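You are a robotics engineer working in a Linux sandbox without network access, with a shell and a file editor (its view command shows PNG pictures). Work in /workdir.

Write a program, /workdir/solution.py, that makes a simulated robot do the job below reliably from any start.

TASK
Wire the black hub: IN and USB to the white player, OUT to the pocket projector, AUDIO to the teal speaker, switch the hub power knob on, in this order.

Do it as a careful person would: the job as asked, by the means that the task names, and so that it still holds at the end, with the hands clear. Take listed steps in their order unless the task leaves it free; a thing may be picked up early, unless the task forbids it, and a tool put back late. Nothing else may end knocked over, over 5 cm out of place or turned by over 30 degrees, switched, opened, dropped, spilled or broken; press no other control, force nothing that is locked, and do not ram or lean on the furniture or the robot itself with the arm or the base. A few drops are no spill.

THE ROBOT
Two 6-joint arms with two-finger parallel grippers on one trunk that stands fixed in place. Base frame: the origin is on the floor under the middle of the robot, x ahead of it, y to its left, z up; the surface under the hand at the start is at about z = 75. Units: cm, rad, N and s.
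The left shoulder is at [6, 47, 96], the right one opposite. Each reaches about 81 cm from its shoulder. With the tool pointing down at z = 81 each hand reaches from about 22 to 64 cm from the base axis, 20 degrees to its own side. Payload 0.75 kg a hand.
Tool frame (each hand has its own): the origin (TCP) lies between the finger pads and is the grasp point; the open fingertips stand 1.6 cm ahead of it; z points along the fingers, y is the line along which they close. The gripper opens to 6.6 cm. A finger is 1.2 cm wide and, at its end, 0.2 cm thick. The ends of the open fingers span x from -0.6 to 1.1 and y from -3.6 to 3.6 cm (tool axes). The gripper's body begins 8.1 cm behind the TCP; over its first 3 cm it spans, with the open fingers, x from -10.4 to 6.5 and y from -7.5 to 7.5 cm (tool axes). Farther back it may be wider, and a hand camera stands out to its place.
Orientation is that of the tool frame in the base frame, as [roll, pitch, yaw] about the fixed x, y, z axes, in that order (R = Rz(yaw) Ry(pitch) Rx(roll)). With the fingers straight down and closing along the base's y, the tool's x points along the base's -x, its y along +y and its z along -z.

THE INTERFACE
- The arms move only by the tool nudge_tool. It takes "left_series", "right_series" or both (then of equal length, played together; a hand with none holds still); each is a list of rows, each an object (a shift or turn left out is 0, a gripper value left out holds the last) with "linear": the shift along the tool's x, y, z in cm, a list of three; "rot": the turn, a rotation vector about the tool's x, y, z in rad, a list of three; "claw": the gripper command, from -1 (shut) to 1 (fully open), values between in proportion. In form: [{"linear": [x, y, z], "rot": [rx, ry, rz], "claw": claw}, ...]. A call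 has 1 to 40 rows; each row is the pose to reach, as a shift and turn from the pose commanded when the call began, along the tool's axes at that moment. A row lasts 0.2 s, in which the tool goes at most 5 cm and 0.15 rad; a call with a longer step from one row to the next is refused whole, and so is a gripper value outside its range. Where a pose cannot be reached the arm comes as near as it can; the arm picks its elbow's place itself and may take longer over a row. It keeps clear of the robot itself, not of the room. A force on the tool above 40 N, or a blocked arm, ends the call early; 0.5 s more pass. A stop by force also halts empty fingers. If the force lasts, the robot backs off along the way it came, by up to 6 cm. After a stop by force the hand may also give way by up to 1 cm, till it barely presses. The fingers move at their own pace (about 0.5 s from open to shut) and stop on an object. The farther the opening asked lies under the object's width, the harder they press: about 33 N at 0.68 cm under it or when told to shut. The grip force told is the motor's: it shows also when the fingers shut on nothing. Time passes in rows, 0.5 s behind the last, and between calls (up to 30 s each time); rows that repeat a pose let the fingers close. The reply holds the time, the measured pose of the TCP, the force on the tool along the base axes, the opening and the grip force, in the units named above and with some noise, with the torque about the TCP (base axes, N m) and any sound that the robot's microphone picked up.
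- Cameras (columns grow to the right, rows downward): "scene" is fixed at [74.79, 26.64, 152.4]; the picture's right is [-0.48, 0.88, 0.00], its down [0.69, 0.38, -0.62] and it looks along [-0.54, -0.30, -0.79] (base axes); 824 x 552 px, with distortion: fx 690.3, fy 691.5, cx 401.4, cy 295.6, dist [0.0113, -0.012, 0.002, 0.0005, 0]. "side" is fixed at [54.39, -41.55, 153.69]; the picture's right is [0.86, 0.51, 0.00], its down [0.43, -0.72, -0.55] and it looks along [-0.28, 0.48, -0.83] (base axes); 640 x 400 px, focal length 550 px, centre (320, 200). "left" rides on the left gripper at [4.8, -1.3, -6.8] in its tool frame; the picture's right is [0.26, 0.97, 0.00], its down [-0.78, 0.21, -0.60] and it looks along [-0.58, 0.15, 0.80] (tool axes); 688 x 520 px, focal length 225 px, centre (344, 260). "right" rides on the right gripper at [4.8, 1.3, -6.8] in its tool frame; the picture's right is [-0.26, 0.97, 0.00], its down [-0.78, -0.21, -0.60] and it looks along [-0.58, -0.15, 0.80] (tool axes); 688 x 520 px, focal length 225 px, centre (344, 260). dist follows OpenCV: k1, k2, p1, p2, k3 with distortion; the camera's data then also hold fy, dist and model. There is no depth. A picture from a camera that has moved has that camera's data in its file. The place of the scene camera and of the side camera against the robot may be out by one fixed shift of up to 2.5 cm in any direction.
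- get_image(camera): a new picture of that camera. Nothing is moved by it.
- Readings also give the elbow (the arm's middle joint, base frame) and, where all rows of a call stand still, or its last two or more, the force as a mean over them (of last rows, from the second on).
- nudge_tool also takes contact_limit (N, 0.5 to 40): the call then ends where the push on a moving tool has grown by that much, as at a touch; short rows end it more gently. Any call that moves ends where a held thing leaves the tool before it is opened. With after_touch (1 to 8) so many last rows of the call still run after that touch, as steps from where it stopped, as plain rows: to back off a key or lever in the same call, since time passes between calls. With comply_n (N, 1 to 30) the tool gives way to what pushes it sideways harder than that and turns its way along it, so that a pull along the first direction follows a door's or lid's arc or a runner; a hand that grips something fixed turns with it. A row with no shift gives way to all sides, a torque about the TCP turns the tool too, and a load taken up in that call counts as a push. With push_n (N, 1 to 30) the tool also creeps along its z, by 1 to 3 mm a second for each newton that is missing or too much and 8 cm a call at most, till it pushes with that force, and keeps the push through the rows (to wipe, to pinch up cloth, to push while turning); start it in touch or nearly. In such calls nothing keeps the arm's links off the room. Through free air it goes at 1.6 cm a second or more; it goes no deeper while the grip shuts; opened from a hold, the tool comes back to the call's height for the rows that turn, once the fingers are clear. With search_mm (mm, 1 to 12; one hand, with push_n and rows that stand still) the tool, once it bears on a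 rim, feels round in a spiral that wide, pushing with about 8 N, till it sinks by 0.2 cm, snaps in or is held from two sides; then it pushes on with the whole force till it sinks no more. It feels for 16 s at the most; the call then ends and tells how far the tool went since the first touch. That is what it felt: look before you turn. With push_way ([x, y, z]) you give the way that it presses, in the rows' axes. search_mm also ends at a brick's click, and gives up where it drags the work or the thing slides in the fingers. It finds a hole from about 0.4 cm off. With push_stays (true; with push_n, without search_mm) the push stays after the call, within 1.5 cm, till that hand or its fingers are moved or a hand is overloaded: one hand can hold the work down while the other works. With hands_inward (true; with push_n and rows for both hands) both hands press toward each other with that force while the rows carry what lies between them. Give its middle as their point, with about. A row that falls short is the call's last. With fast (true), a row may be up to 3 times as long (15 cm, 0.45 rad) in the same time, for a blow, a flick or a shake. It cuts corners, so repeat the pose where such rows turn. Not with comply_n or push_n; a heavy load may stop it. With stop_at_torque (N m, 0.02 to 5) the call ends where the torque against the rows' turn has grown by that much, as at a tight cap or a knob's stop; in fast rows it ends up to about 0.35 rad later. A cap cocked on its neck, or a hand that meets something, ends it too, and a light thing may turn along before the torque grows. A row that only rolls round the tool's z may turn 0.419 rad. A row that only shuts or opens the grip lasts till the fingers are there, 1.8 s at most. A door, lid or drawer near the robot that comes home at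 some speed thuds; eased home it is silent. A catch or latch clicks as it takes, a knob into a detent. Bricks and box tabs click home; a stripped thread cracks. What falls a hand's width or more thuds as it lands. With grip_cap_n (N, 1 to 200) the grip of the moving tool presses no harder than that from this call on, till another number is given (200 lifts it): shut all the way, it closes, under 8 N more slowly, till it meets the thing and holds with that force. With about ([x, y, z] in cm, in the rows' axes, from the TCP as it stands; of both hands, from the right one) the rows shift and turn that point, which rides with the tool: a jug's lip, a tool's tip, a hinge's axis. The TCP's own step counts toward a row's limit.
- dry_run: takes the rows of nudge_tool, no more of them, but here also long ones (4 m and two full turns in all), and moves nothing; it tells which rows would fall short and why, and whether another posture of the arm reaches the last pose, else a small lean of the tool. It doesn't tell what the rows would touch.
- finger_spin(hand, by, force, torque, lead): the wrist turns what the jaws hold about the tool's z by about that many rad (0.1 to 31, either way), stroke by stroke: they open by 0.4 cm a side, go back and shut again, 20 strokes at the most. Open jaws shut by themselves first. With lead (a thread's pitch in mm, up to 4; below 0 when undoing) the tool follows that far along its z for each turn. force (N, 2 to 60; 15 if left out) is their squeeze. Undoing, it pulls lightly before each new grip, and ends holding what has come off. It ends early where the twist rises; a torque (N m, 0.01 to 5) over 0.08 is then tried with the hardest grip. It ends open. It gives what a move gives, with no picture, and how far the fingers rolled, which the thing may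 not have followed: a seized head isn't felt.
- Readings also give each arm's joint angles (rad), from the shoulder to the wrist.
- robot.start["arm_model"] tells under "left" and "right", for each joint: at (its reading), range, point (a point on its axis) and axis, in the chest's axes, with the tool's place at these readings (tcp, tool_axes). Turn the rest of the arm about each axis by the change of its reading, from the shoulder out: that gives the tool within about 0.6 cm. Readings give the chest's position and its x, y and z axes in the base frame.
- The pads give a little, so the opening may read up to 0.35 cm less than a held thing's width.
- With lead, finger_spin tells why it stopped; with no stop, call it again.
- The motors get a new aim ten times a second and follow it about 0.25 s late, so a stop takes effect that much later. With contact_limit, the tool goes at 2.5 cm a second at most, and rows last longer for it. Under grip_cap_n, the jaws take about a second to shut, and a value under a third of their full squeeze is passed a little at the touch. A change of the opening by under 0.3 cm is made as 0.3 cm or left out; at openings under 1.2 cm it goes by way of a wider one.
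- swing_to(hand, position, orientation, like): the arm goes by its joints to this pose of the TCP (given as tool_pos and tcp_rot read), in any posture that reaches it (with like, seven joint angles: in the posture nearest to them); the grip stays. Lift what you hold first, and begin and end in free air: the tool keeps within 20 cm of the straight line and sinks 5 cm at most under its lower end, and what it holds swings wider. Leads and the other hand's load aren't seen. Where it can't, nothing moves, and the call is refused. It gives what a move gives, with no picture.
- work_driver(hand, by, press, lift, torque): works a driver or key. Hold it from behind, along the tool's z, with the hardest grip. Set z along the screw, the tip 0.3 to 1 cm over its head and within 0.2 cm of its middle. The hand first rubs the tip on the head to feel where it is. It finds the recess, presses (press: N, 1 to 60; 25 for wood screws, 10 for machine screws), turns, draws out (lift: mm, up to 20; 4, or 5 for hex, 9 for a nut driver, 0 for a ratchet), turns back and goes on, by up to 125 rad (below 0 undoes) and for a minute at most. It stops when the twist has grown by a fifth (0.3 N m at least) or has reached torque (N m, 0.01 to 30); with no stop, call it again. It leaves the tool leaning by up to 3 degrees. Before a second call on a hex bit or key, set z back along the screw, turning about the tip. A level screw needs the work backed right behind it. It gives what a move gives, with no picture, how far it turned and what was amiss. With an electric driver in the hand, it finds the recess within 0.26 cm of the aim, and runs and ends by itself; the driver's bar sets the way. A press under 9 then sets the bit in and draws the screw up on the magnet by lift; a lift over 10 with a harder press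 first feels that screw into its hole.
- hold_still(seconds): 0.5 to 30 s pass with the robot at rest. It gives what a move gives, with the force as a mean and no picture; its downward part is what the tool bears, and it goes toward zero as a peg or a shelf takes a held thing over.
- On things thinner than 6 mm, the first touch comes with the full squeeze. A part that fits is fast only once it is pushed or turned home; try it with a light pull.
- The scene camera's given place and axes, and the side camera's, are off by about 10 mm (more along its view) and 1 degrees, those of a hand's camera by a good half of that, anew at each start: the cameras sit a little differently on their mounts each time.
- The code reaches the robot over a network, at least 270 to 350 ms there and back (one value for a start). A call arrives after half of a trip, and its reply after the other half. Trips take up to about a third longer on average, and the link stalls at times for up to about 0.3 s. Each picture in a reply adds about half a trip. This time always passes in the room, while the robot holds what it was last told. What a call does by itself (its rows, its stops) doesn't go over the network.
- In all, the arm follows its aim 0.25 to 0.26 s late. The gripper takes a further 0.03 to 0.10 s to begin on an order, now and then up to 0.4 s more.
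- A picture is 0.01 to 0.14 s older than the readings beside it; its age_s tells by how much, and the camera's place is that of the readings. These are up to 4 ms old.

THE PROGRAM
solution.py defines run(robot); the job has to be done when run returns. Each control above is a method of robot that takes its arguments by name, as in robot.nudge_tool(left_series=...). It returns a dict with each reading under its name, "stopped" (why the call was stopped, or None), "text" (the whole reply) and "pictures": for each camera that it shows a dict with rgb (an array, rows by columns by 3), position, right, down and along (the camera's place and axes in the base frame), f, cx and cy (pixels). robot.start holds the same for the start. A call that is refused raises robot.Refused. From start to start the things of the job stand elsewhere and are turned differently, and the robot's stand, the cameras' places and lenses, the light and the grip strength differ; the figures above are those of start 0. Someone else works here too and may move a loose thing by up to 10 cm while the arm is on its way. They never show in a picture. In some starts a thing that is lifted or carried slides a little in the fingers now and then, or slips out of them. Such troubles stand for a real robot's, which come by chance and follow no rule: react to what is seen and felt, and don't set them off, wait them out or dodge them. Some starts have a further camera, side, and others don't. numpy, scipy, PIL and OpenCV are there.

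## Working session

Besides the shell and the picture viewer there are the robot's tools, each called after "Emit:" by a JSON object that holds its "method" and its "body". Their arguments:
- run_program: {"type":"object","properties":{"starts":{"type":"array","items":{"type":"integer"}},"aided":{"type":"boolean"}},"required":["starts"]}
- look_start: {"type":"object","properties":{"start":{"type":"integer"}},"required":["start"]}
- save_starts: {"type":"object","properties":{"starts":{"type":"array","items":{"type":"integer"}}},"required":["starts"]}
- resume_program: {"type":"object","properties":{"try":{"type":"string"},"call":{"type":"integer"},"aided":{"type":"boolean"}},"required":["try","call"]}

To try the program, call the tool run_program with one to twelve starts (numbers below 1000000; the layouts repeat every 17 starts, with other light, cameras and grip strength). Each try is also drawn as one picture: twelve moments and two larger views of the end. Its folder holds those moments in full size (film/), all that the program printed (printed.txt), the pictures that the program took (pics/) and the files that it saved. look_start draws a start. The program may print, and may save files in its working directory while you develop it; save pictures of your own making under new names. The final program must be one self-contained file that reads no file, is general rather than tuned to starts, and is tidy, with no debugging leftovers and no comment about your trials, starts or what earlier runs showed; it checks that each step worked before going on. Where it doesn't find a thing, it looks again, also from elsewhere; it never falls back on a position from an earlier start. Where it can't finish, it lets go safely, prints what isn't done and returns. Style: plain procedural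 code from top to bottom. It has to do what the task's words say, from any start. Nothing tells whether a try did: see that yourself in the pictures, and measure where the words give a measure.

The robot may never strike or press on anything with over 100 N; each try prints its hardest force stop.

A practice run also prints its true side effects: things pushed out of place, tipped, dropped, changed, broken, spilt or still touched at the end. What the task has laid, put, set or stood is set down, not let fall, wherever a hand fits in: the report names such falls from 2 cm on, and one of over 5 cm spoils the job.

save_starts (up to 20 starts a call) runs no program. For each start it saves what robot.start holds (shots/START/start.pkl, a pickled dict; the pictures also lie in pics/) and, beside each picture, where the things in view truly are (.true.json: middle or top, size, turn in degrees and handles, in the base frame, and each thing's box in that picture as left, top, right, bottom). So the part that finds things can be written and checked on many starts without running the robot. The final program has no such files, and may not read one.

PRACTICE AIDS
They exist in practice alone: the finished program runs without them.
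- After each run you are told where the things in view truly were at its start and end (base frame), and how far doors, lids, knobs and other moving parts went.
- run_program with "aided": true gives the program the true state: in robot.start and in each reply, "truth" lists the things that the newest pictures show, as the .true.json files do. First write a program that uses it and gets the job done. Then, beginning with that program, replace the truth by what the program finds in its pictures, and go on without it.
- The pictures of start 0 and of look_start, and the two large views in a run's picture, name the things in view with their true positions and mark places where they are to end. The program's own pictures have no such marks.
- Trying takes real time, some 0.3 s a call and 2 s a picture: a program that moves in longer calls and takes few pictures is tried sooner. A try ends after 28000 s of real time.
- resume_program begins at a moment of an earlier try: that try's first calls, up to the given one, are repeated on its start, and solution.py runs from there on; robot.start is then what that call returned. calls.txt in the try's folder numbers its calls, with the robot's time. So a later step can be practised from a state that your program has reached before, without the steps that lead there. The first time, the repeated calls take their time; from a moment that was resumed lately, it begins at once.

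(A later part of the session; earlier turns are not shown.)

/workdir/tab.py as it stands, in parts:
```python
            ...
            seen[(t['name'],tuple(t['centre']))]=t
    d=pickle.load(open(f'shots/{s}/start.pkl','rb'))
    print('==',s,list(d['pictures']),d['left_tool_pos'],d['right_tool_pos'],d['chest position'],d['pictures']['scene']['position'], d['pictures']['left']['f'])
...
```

View /workdir/v/a.png

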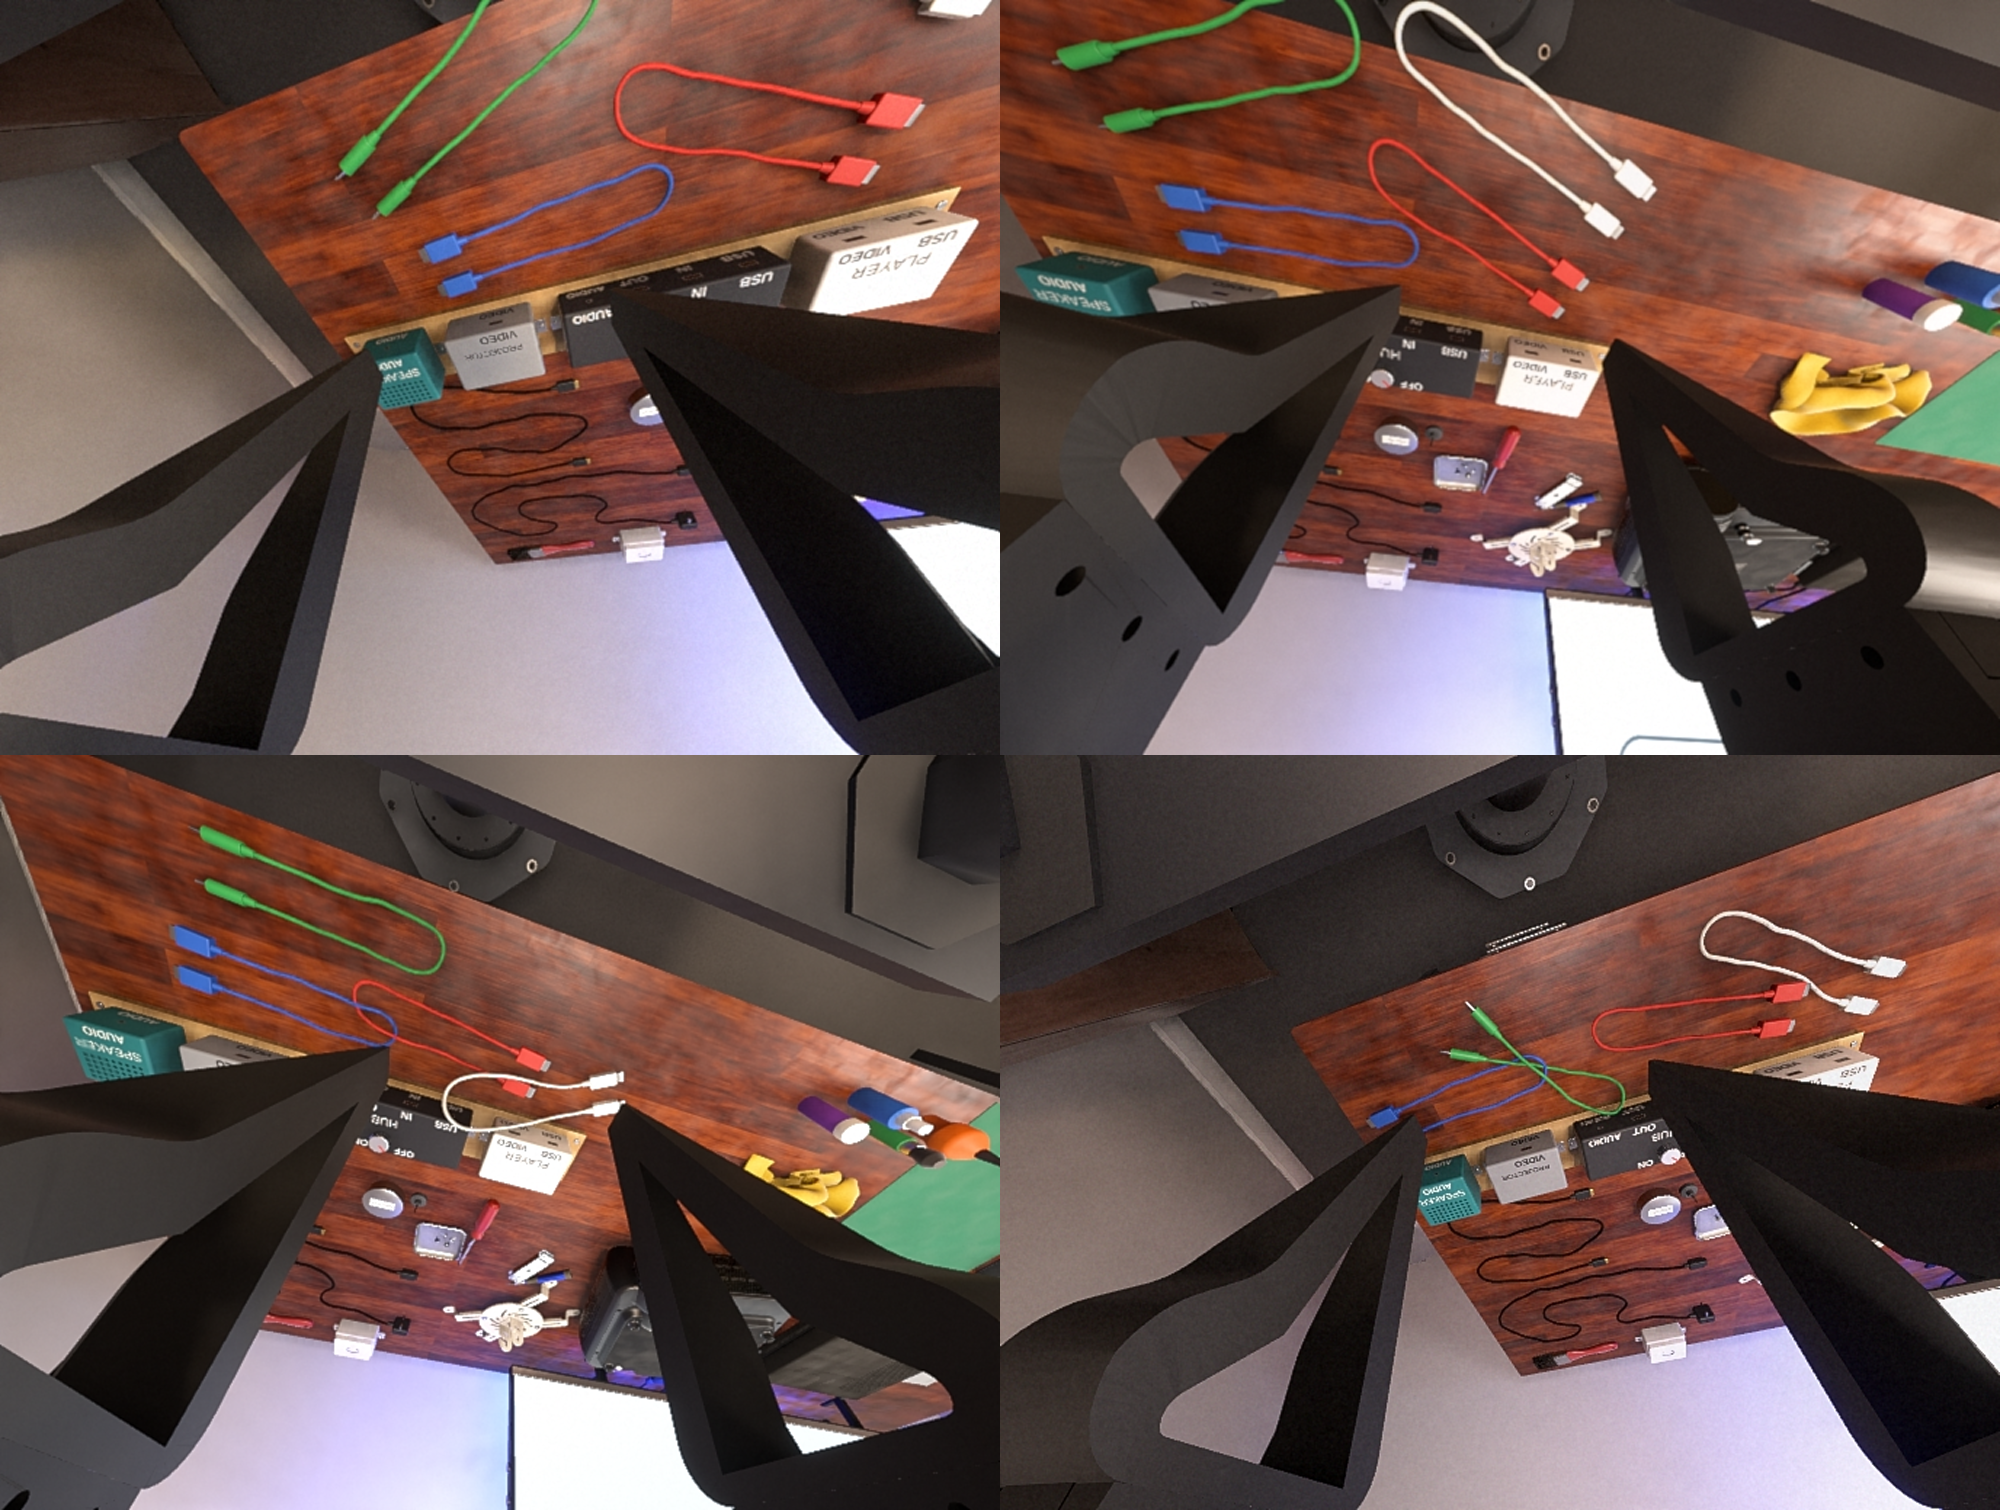

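View /workdir/v/b.png

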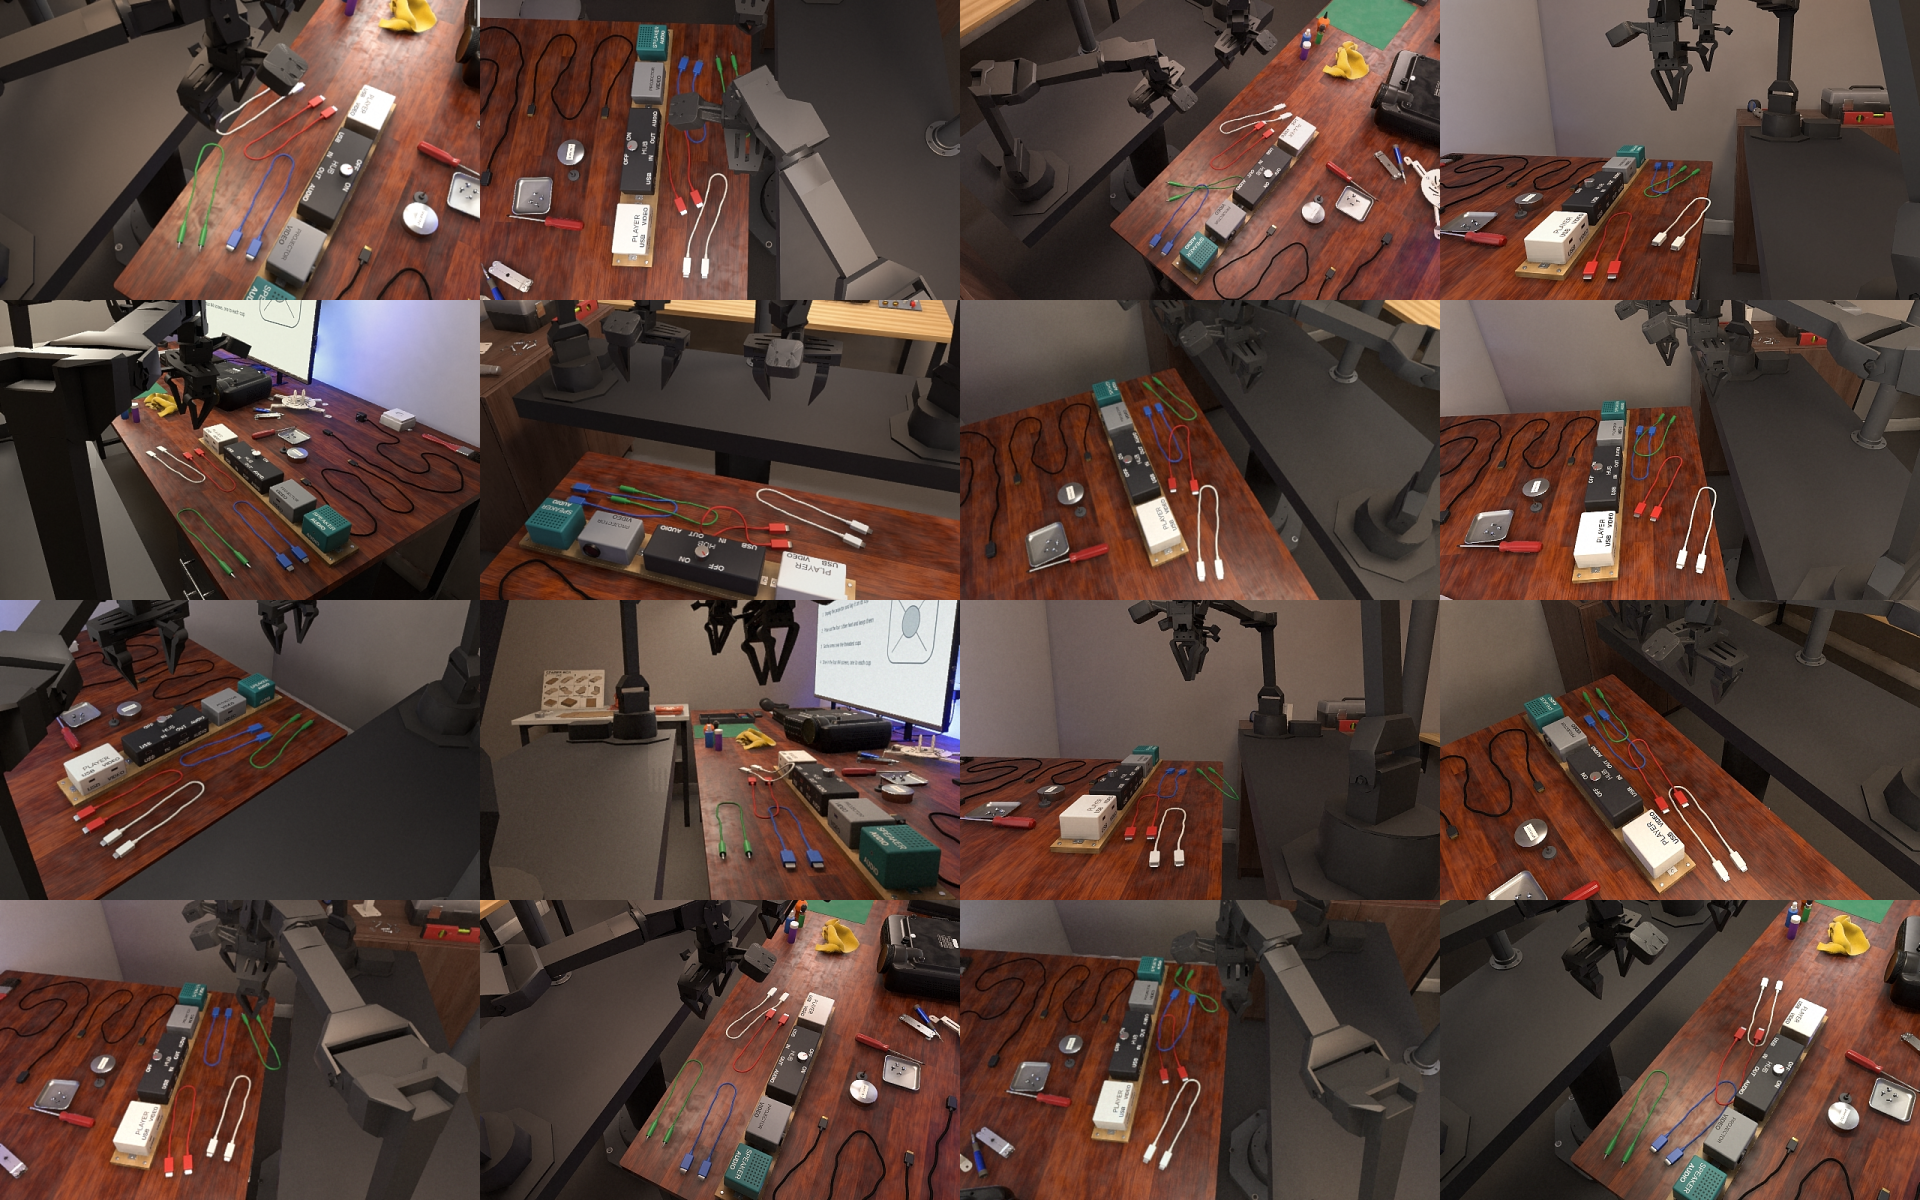

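```bash
cd /workdir; cat > base.py <<'E'
import numpy as np, pickle, time
from scipy.spatial.transform import Rotation as Rot
DOWN = np.diag([-1.0, 1.0, -1.0])
def yawR(a): return Rot.from_euler('z', a).as_matrix()
class S: pass
LOG=[]
def pose(r,h):
    return np.array(r[h+'_tool_pos'],float), Rot.from_euler('xyz', r[h+'_tcp_rot']).as_matrix()
def init(robot):
    S.robot=robot; S.r=robot.start
    S.cmd={h:pose(robot.start,h) for h in ('left','right')}
def rows_to(h,p,R,step=4.0,claw=None,hold=0):
    p0,R0=S.cmd[h]
    d=R0.T@(np.array(p,float)-p0); w=Rot.from_matrix(R0.T@R).as_rotvec()
    n=max(1,int(np.ceil(max(np.linalg.norm(d)/step,np.linalg.norm(w)/0.14))))
    rows=[{'linear':(d*k/n).tolist(),'rot':(w*k/n).tolist()} for k in range(1,n+1)]
    rows+= [dict(rows[-1]) for _ in range(hold)]
    if claw is not None: rows[0]['claw']=claw
    return rows
def go(h,p,R,step=4.0,claw=None,hold=0,**kw):
    rows=rows_to(h,p,R,step,claw,hold)
    t=time.time()
    r=S.robot.nudge_tool(**{h+'_series':rows},**kw)
    S.r=r; S.cmd[h]=(np.array(p,float),R)
    pm,Rm=pose(r,h)
    print('go',h,np.round(p,2),'err',np.round(pm-p,2),np.round(np.degrees(Rot.from_matrix(Rm@R.T).as_rotvec()),2),'F',r[h+'_force'],'open',r[h+'_opening'],r['stopped'],list(r['pictures']),'t',r['time_s'],round(time.time()-t,1))
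    return r
def snap(cam,tag=''):
    r=S.robot.get_image(camera=cam)
    d=dict(r); d['tag']=tag; d['cam']=cam; d['last']={k:v for k,v in S.r.items() if k!='pictures'}
    LOG.append(d)
    return r
def dump(): pickle.dump(LOG,open('log.pkl','wb'))
E
cat base.py > solution.py; cat >> solution.py <<'E'
def run(robot):
    init(robot)
    r=go('right',[30,-25,100],DOWN); print(r['text'])
    r=go('left',[40,22,92],DOWN,hold=2); print(r['text'])
    r=snap('left'); print(r['text'], r.keys())
    for y in (24,14,5):
        go('left',[42,y,84],DOWN,hold=2); snap('left')
        go('left',[45,y,80],DOWN,hold=2); snap('left')
        go('left',[42,y,84],DOWN,hold=2)
    go('left',[38,20,84],DOWN);
    go('left',[38,22,81],yawR(np.radians(68))@DOWN,hold=2); snap('left')
    go('left',[30,25,81],yawR(np.radians(68))@DOWN,hold=2); snap('left')
    go('left',[30,30,100],DOWN);
    for y in (-23,-13,-3):
        go('right',[42,y,84],DOWN,hold=2); snap('right')
        go('right',[45,y,80],DOWN,hold=2); snap('right')
        go('right',[42,y,84],DOWN,hold=2)
    go('right',[41,-17,81],yawR(np.radians(-86))@DOWN,hold=2); snap('right')
    go('right',[31,-21,81],yawR(np.radians(-69))@DOWN,hold=2); snap('right')
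    go('right',[31,-21,95],DOWN,hold=2); snap('right')
    dump()
E
```

```text
(no output)
```

Emit:
{"method": "run_program", "body": {"starts": [0], "aided": true}}

```text
start 0: the program ran to its end; ended at 62 s after 45 calls; force stops 0; side effects: none; picture: runs/002_start0/film.png
truly, at the start (base frame, cm): red video lead middle [35.3, 9.6, 75.3]; red video plug middle [42.0, 20.7, 75.6], turned -22.0 degrees; red video plug middle [38.1, 22.3, 75.6], turned -22.0 degrees; white power lead middle [25.7, 12.5, 75.2]; white power plug middle [32.2, 23.8, 75.5], turned -21.0 degrees; white power plug middle [28.2, 25.3, 75.5], turned -21.0 degrees; blue video lead middle [40.1, -4.0, 75.3]; blue video plug middle [43.2, -16.7, 75.6], turned -176.0 degrees; blue video plug middle [39.0, -17.0, 75.6], turned -176.0 degrees; green audio lead middle [26.8, -8.6, 75.3]; green audio plug middle [33.5, -20.1, 75.6], turned -159.0 degrees; green audio plug middle [29.6, -21.6, 75.6], turned -159.0 degrees; hub power knob middle [52.0, 4.0, 82.0], turned to 0.0 degrees (shut 0.0, open 90.0); video lead plug middle [62.0, -7.0, 75.5], turned 0.0 degrees
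truly, at the end (base frame, cm): red video lead middle [35.3, 9.6, 75.3]; red video plug middle [42.0, 20.7, 75.6], turned -22.0 degrees; red video plug middle [38.1, 22.3, 75.6], turned -22.0 degrees; white power lead middle [25.7, 12.5, 75.2]; white power plug middle [32.2, 23.8, 75.5], turned -21.0 degrees; white power plug middle [28.2, 25.3, 75.5], turned -21.0 degrees; blue video lead middle [40.1, -4.0, 75.3]; blue video plug middle [43.2, -16.7, 75.6], turned -176.0 degrees; blue video plug middle [39.0, -17.0, 75.6], turned -176.0 degrees; green audio lead middle [26.8, -8.6, 75.3]; green audio plug middle [33.5, -20.1, 75.6], turned -159.0 degrees; green audio plug middle [29.6, -21.6, 75.6], turned -159.0 degrees; hub power knob middle [52.0, 4.0, 82.0], turned to 0.0 degrees (shut 0.0, open 90.0); purple swab tube middle [32.5, 57.5, 78.7], turned -90.0 degrees; video lead plug middle [62.0, -7.0, 75.5], turned 0.0 degrees; blue spray bottle middle [29.5, 63.0, 79.1], turned -90.0 degrees
truly, parts that move: hub power knob turns from 0 (shut) to 90 (open) degrees: 0 at the start, 0 to 0 on the way, 0 at the end
e [] t 10.5 1.0
go left [42 14 84] err [-0.09 -0.01  0.23] [-0.49  0.   -0.09] F [-3.8, 3.6, -0.2] open 6.59 None [] t 12.3 1.1
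go left [45 14 80] err [-0.11  0.15  0.21] [-0.09  0.4   0.32] F [-2.2, 2.2, 0.5] open 6.59 None [] t 14.6 1.3
go left [42 14 84] err [-0.04 -0.01 -0.71] [0.21 0.69 0.03] F [3.2, -2.9, -1.7] open 6.59 None [] t 16.7 1.1
go left [42  5 84] err [-0.08 -0.06  0.35] [-0.26  0.11 -0.03] F [-3.8, 4.1, -0.8] open 6.59 None [] t 18.6 1.1
go left [45  5 80] err [ 0.06 -0.15  0.45] [-0.21  0.11  0.38] F [-4.0, 4.1, 0.2] open 6.59 None [] t 20.7 1.1
go left [42  5 84] err [-0.21 -0.13 -1.03] [ 0.72  0.92 -0.03] F [5.0, -5.5, -2.0] open 6.59 None [] t 22.8 1.1
go left [38 20 84] err [-0.15 -0.1  -0.64] [0.38 0.69 0.2 ] F [3.2, -1.7, -1.6] open 6.59 None [] t 24.5 1.0
go left [38 22 81] err [ 0.28 -0.37  0.59] [-0.71 -0.37 -0.58] F [0.7, -0.4, 1.3] open 6.59 None [] t 27.5 2.1
go left [30 25 81] err [ 0.06 -0.18 -0.28] [ 0.09  0.37 -0.19] F [2.0, -1.0, -1.7] open 6.59 None [] t 29.8 1.1
go left [ 30  30 100] err [-0.13 -0.04 -0.54] [-0.02  0.4   0.21] F [-0.6, 0.0, -1.7] open 6.59 None [] t 32.9 1.5
go right [ 42 -23  84] err [-0.25  0.1   0.27] [ 0.09  0.29 -0.09] F [-2.9, -0.6, 0.0] open 6.59 None [] t 35.3 1.3
go right [ 45 -23  80] err [-0.32  0.2   0.22] [ 0.09  0.29 -0.21] F [-2.4, -1.5, 0.9] open 6.59 None [] t 37.5 1.0
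go right [ 42 -23  84] err [ 0.08  0.14 -0.59] [0.03 0.46 0.03] F [2.5, 1.5, -1.3] open 6.59 None [] t 39.6 1.0
go right [ 42 -13  84] err [-0.1  -0.04  0.2 ] [0.26 0.   0.09] F [-2.4, -2.6, 0.7] open 6.59 None [] t 41.5 1.1
go right [ 45 -13  80] err [-0.23 -0.1   0.26] [-0.03  0.4  -0.32] F [-3.4, -3.3, 0.8] open 6.59 None [] t 43.9 1.1
go right [ 42 -13  84] err [-0.03  0.05 -0.87] [-0.32  0.57 -0.03] F [2.9, 3.2, -0.5] open 6.59 None [] t 46.0 1.0
go right [42 -3 84] err [-0.11 -0.02  0.03] [0.09 0.11 0.09] F [-4.7, -4.9, -0.6] open 6.59 None [] t 47.8 1.0
go right [45 -3 80] err [-0.1   0.11  0.17] [ 0.09  0.11 -0.32] F [-4.2, -4.8, 0.3] open 6.59 None [] t 50.0 1.0
go right [42 -3 84] err [-0.25 -0.23 -1.36] [-1.01  1.03  0.1 ] F [4.7, 6.0, -0.6] open 6.59 None [] t 52.1 1.0
go right [ 41 -17  81] err [-0.19 -0.02 -0.71] [-0.46  0.75  0.36] F [2.7, 2.0, -0.5] open 6.59 None [] t 55.5 2.0
go right [ 31 -21  81] err [-0.1   0.16 -0.44] [-0.19  0.33 -0.19] F [2.9, 2.0, -2.2] open 6.59 None [] t 57.9 1.1
go right [ 31 -21  95] err [-0.25 -0.15 -0.62] [-0.32  0.52 -0.32] F [-0.1, 0.3, -2.1] open 6.59 None [] t 61.5 1.9
```

```bash
cd /workdir; ls runs/002_start0 runs/002_start0/pics; head -c 3500 runs/002_start0/printed.txt; head -20 runs/002_start0/calls.txt
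```

```text
runs/002_start0:
calls.txt
film
film.png
log.pkl
pics
printed.txt
solution.py

runs/002_start0/pics:
000_left.json
000_left.png
000_right.json
000_right.png
000_scene.json
000_scene.png
000_side.json
000_side.png
003_left.json
003_left.png
006_left.json
006_left.png
008_left.json
008_left.png
012_left.json
012_left.png
014_left.json
014_left.png
018_left.json
018_left.png
020_left.json
020_left.png
025_left.json
025_left.png
028_left.json
028_left.png
032_right.json
032_right.png
034_right.json
034_right.png
038_right.json
038_right.png
040_right.json
040_right.png
044_right.json
044_right.png
046_right.json
046_right.png
050_right.json
050_right.png
052_right.json
052_right.png
055_right.json
055_right.png
go right [ 30 -25 100] err [-0.09  0.08  0.  ] [-0.02  0.4  -0.21] F [1.8, 1.4, 0.8] open 6.59 None [] t 1.6 1.0
time_s: 1.6
left_tool_pos: [32.3, 14.34, 104.54]
left_tcp_rot: [3.131, -0.009, 3.138]
left_force: [-1.9, 0.9, -0.2]
left_ft_torque: [-0.02, -0.03, 0.0]
left_opening: 6.59
left_grasp_force: 0.0
left_joint angles: [0.892, 0.215, 0.0, 1.339, 0.0, 1.602, 0.888]
left_elbow: [13.7, 37.51, 124.01]
right_tool_pos: [29.91, -24.92, 100.0]
right_tcp_rot: [3.142, -0.007, 3.138]
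right_force: [1.8, 1.4, 0.8]
right_ft_torque: [-0.04, 0.07, 0.01]
right_opening: 6.59
right_grasp_force: 0.0
right_joint angles: [0.742, -0.086, 0.0, 1.873, 0.005, 1.361, 0.744]
right_elbow: [8.49, -44.71, 126.4]
right joints allow a turn about the tool's z of: [2.269, -3.665]
chest position: [-0.0, 0.02, 96.01]
chest axes: [[1.0, 0.0, 0.0], [0.0, 1.0, 0.0], [0.0, 0.0, 1.0]]
go left [40 22 92] err [ 0.2  -0.16  0.54] [-0.61 -0.4   0.2 ] F [0.0, 0.4, 1.6] open 6.59 None [] t 3.8 1.3
time_s: 3.8
left_tool_pos: [40.2, 21.84, 92.54]
left_tcp_rot: [-3.131, 0.007, -3.138]
left_force: [0.0, 0.4, 1.6]
left_mean force: [0.31, -0.11, 0.98]
left_ft_torque: [0.12, 0.05, -0.02]
left_opening: 6.59
left_grasp_force: 0.0
left_joint angles: [0.632, 0.286, 0.0, 1.646, 0.005, 1.199, 0.634]
left_elbow: [17.4, 38.58, 123.11]
right_tool_pos: [29.87, -25.02, 99.93]
right_tcp_rot: [-3.14, -0.007, 3.138]
right_force: [2.1, 2.0, 0.9]
right_mean force: [2.23, 1.89, 0.71]
right_ft_torque: [-0.05, 0.09, 0.0]
right_opening: 6.59
right_grasp_force: 0.1
right_joint angles: [0.742, -0.087, 0.0, 1.878, 0.005, 1.36, 0.744]
right_elbow: [8.41, -44.8, 126.42]
left joints allow a turn about the tool's z of: [3.665, -2.443]
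chest position: [-0.0, 0.02, 96.01]
chest axes: [[1.0, 0.0, 0.0], [0.0, 1.0, 0.0], [0.0, 0.0, 1.0]]
taken dict_keys(['stopped', 'text', 'taken', 'truth', 'pictures'])
go left [42 24 84] err [ 0.18 -0.27  0.59] [-0.61 -0.29 -0.04] F [0.4, -0.7, 1.5] open 6.59 None [] t 6.2 1.2
go left [45 24 80] err [-0.24 -0.12  0.25] [-0.26  0.29  0.09] F [-3.6, 1.5, 1.1] open 6.59 None [] t 8.4 1.1
go left [42 24 84] err [ 0.15  0.01 -0.62] [-0.09  0.57  0.03] F [4.0, -1.4, -1.8] open 6.59 None [] t 10.5 1.0
go left [42 14 84] err [-0.09 -0.01  0.23] [-0.49  0.   -0.09] F [-3.8, 3.6, -0.2] open 6.59 None [] t 12.3 1.1
go left [45 14 80] err [-0.11  0.15  0.21] [-0.09  0.4   0.32] F [-2.2, 2.2, 0.5] open 6.59 None [] t 14.6 1.3
go left [42 14 84] err [-0.04 -0.01 -0.71] [0.21 0.69 0.03] F [3.2, -2.9, -1.7] open 6.59 None [] t 16.7 1.1
go left [42  5 84] err [-0.08 -0.06  0.35] [-0.26  0.11 -0.03] F [-3.8, 4.1, -0.8] open 6.59 None [] t 18.6 1.1
go left [45  5 80] err [ 0.06 -0.15  0.45] [-0.21  0.11  0.38] F [-4.0, 4.1, 0.2] open 6.59 None [] t 20.7 1.1
go left [42  5 84] err [-0.21 -0.13 -1.03] [ 0.72  0.92 -0.03] F [5.0, -5.5, -2.0] open 6.59 None [] t 22.8 1.1
go left [38 20 84] err [-0.15 -0.1  -0.64] [0.38 0.69 0.2 ] F [3.2, -1.7, -1.6] open 6.59 None [] t 24.5 1.0
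go left [38 22 81] err [ 0.28 -0.37  0.59] [-0.71 -0.37 -0.58] F [0.7, -0.4, 1.3] open 6.59 None [] t 27.5 2.1
go left [30 25 81] err [ 0.06 -0.18 -0.28] [ 0.09  0.37 -0.19] F [2.0, -1.0, -1.7] open 6.59 None [] t 29.8 1.1
go left [ 30  30 100] err [-0.13 -0.04 -0.54] [-0.02  0.4   0.21] F [-0.6, 0.0, -1.7] open 6.59 None [] t 32.9 1.5
go right [ 42 -23  84] err [-0.25  0.1   0.27] [ 0.09  0.29 -0.09] F [-2.9, -0.6, 0.0] open 6.59 None [] t 35.3 1.3
go right [ 45 -23  80] err [-0.32  0.2   0.22] [ 0.09  0.29 -0.21] F [-2.4, -1.5, 0.1 1.6 s nudge_tool
2 3.8 s nudge_tool
3 4.2 s get_image
4 6.2 s nudge_tool
5 6.6 s get_image
6 8.4 s nudge_tool
7 8.7 s get_image
8 10.5 s nudge_tool
9 12.3 s nudge_tool
10 12.7 s get_image
11 14.6 s nudge_tool
12 14.9 s get_image
13 16.7 s nudge_tool
14 18.6 s nudge_tool
15 18.9 s get_image
16 20.7 s nudge_tool
17 21.0 s get_image
18 22.8 s nudge_tool
19 24.5 s nudge_tool
20 27.5 s nudge_tool
```

```bash
cd /workdir; P=runs/002_start0/pics; cat > mont.py <<'E'
import sys,cv2,numpy as np
def mont(files,out,cols=3,w=None,flip=False,label=True):
    ims=[]
    for f in files:
        i=cv2.imread(f) if isinstance(f,str) else f
        if flip: i=i[::-1,::-1].copy()
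        if w: i=cv2.resize(i,(w,int(i.shape[0]*w/i.shape[1])),interpolation=cv2.INTER_AREA if w<i.shape[1] else cv2.INTER_CUBIC)
        if isinstance(f,str) and label: cv2.putText(i,f.split('/')[-1][:-4],(4,16),0,0.5,(0,255,255),1)
        ims.append(i)
    H=max(i.shape[0] for i in ims);W=max(i.shape[1] for i in ims)
    rows=(len(ims)+cols-1)//cols
    o=np.zeros((rows*H,cols*W,3),np.uint8)
    for k,i in enumerate(ims):
        o[k//cols*H:k//cols*H+i.shape[0],k%cols*W:k%cols*W+i.shape[1]]=i
    cv2.imwrite(out,o)
if __name__=='__main__':
    a=sys.argv[1:]; flip=False
    if a[0]=='-f': flip=True; a=a[1:]
    mont(a[3:],a[0],int(a[1]),int(a[2]) or None,flip)
E
python3 mont.py -f v/a.png 3 0 $P/0{03,06,08,12,14,18,20,25,28}_left.png;  python3 mont.py -f v/b.png 3 0 $P/0{32,34,38,40,44,46,50,52,55}_right.png
```

```text
(no output)
```

View /workdir/v/a.png

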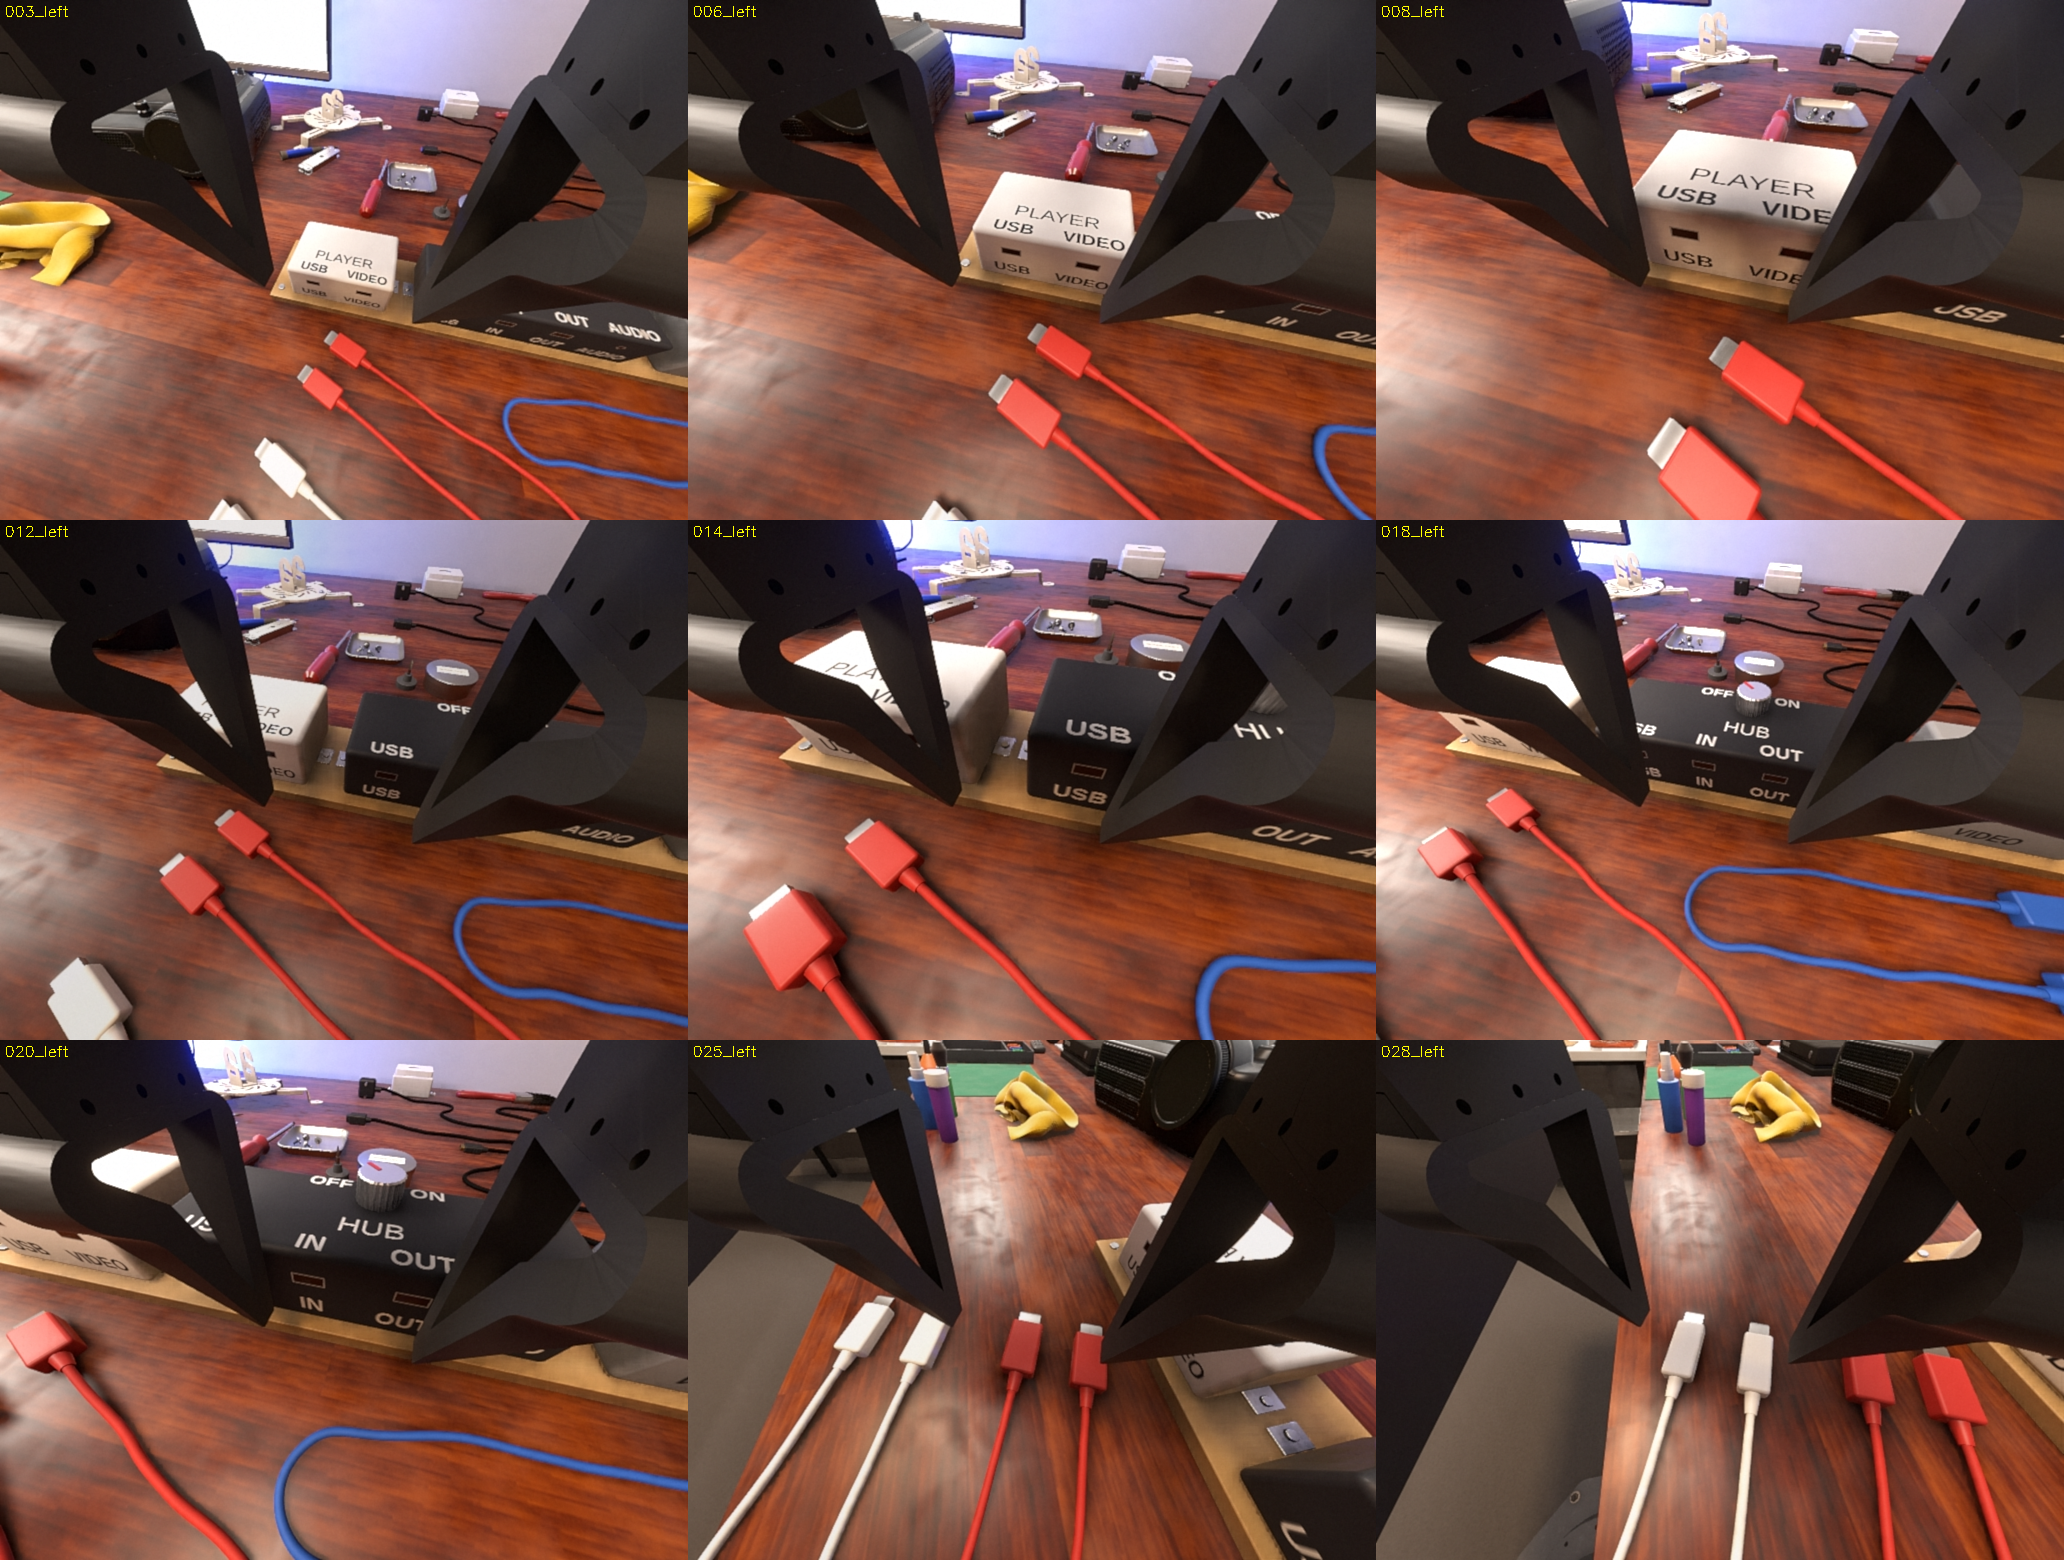

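View /workdir/v/b.png

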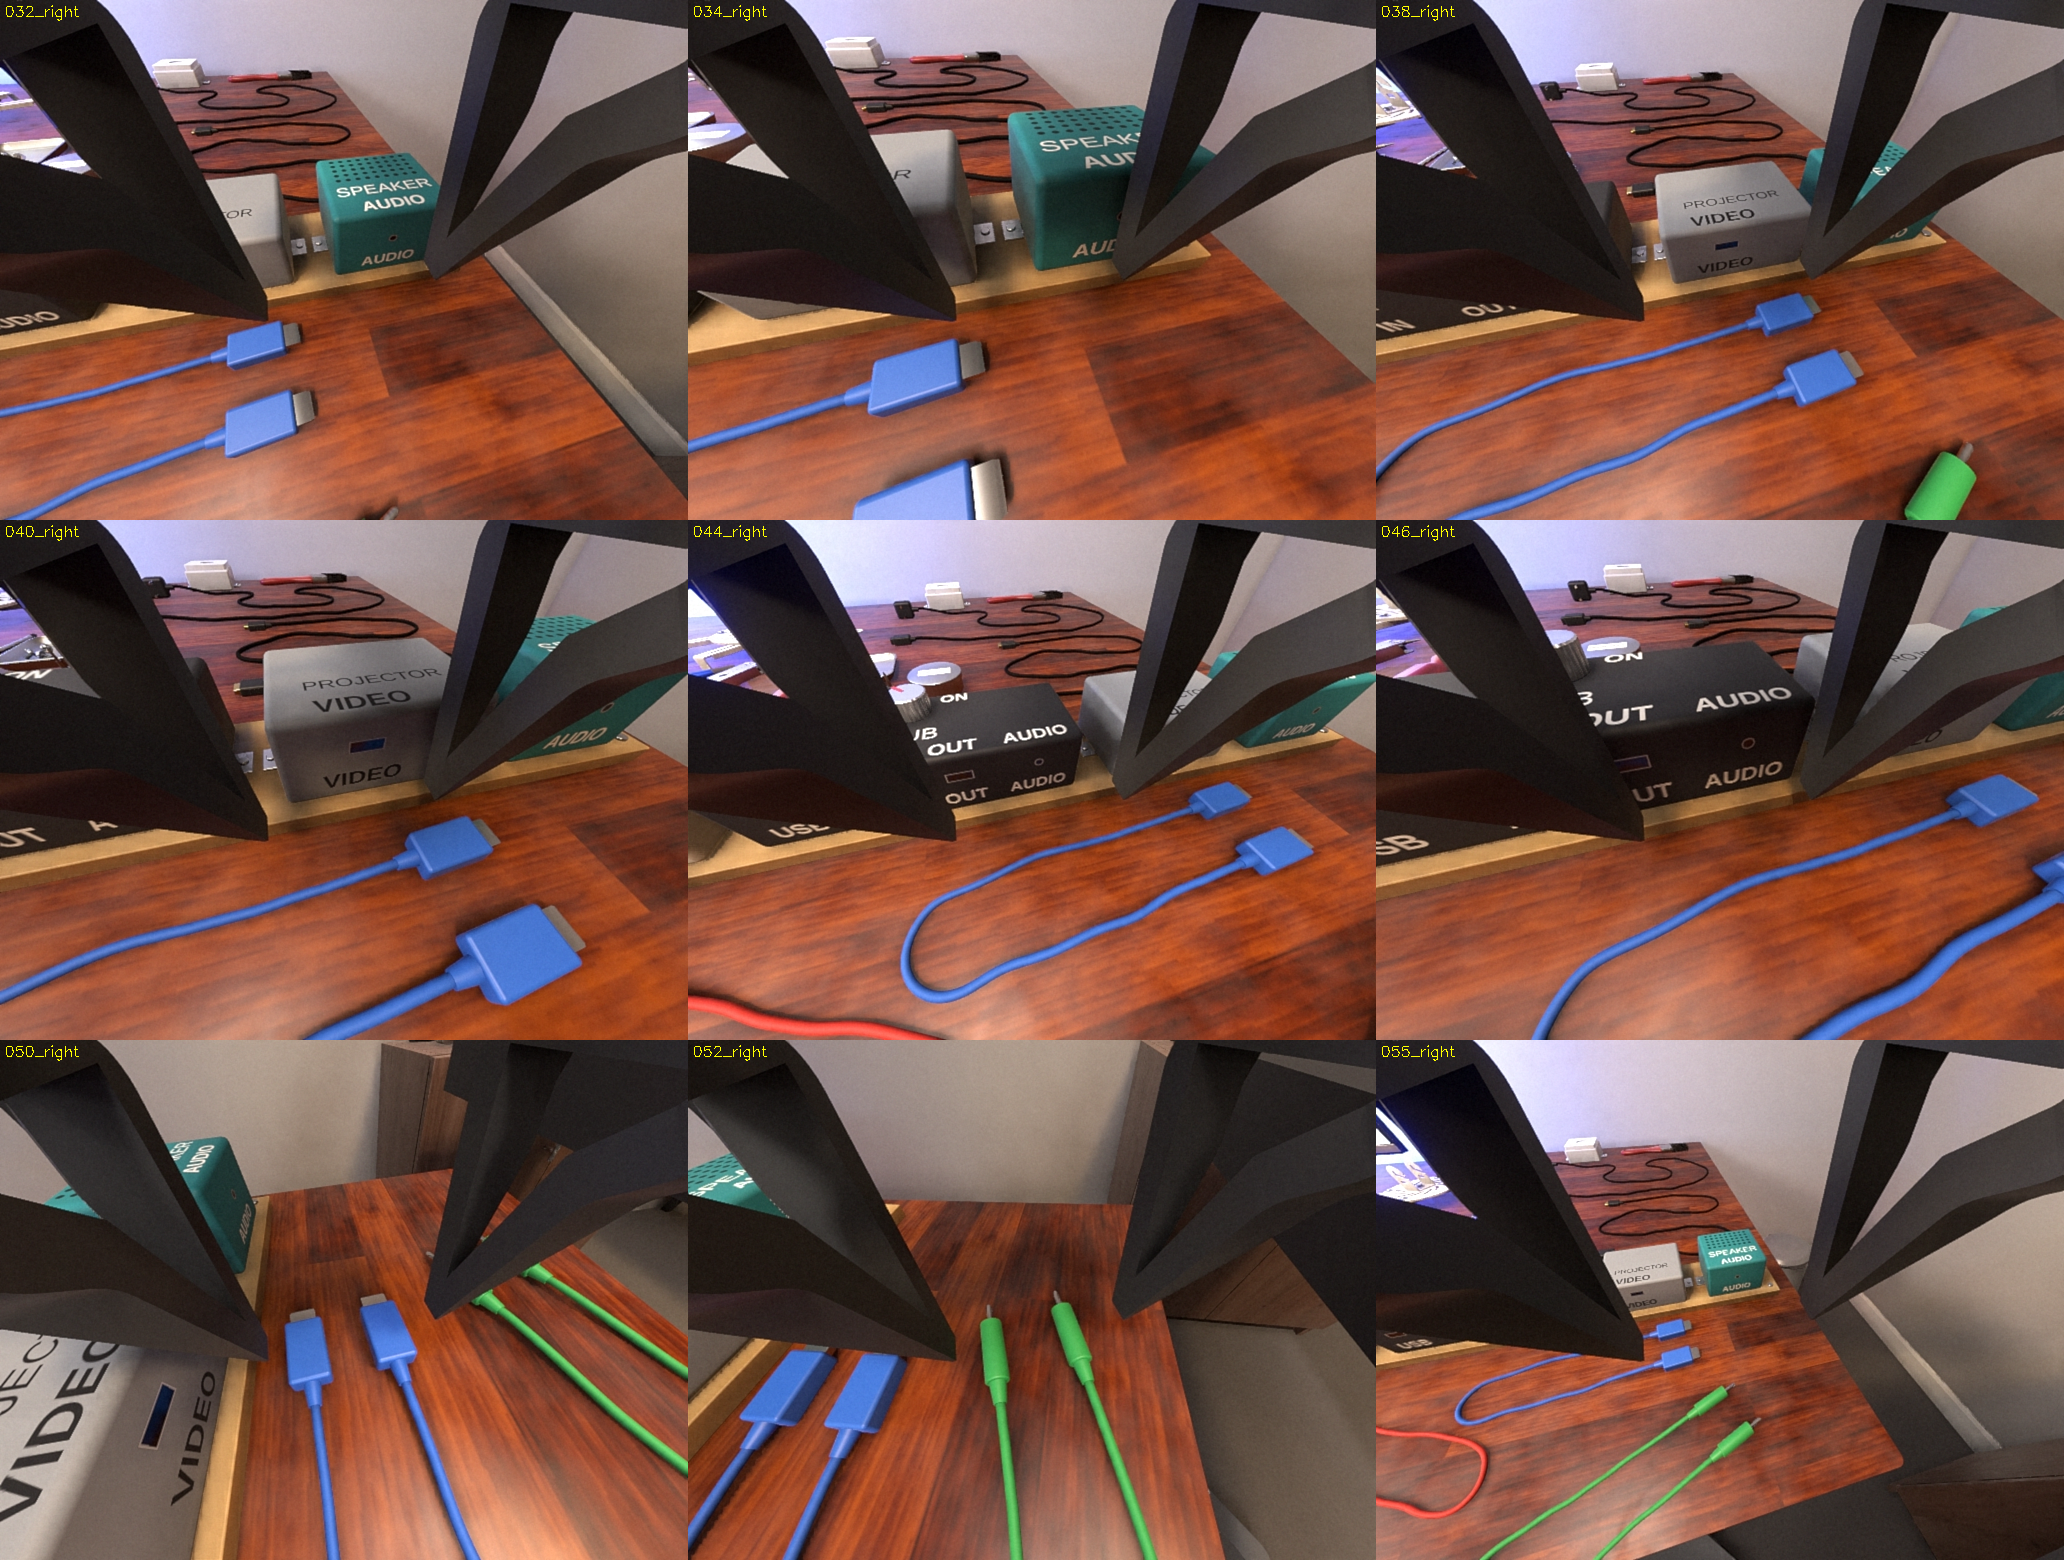

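```bash
cd /workdir; cat > geo.py <<'E'
import numpy as np, cv2, json, pickle
def cam_of(p):
    return dict(c=np.array(p['position'],float),R=np.array([p['right'],p['down'],p['along']],float).T,f=p['f'],fy=p.get('fy',p['f']),cx=p['cx'],cy=p['cy'],dist=np.array(p.get('dist',[0]*5),float))
def proj(c,P):
    q=(np.asarray(P,float)-c['c'])@c['R']; x=q[...,0]/q[...,2]; y=q[...,1]/q[...,2]
    k1,k2,p1,p2,k3=c['dist']; r2=x*x+y*y; g=1+k1*r2+k2*r2*r2+k3*r2**3
    xd=x*g+2*p1*x*y+p2*(r2+2*x*x); yd=y*g+p1*(r2+2*y*y)+2*p2*x*y
    return np.stack([xd*c['f']+c['cx'],yd*c['fy']+c['cy']],-1)
def rect(img,c,o,u,v,w,h,res):
    a,b=np.meshgrid(np.arange(int(w/res))*res,np.arange(int(h/res))*res)
    P=np.array(o)+a[...,None]*np.array(u)+b[...,None]*np.array(v)
    m=proj(c,P).astype(np.float32)
    return cv2.remap(img,m[...,0],m[...,1],cv2.INTER_CUBIC)
E
python3 - <<'E'
from geo import *
from mont import mont
ims=[]
for s in (2,10,12,7):
    d=pickle.load(open(f'shots/{s}/start.pkl','rb')); p=d['pictures']['scene']
    k=[t for t in json.load(open(f'shots/{s}/pics/000_scene.true.json'))['things'] if 'knob' in t['name']][0]['centre']
    im=rect(p['rgb'][...,::-1].copy(),cam_of(p),[k[0]+7,k[1]+32,81.2],[0,-1,0],[-1,0,0],72,16,0.04)
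    for y in range(-40,33,4): cv2.line(im,(int((32-y)/.04),0),(int((32-y)/.04),10),(0,255,0)); cv2.putText(im,str(y),(int((32-y)/.04)+2,20),0,.4,(0,255,0))
    for x in range(-8,8,2): cv2.line(im,(0,int((7-x)/.04)),(10,int((7-x)/.04)),(0,255,0)); cv2.putText(im,str(x),(12,int((7-x)/.04)),0,.4,(0,255,0))
    ims.append(im)
mont(ims,'v/a.png',1)
E
```

```text
(no output)
```

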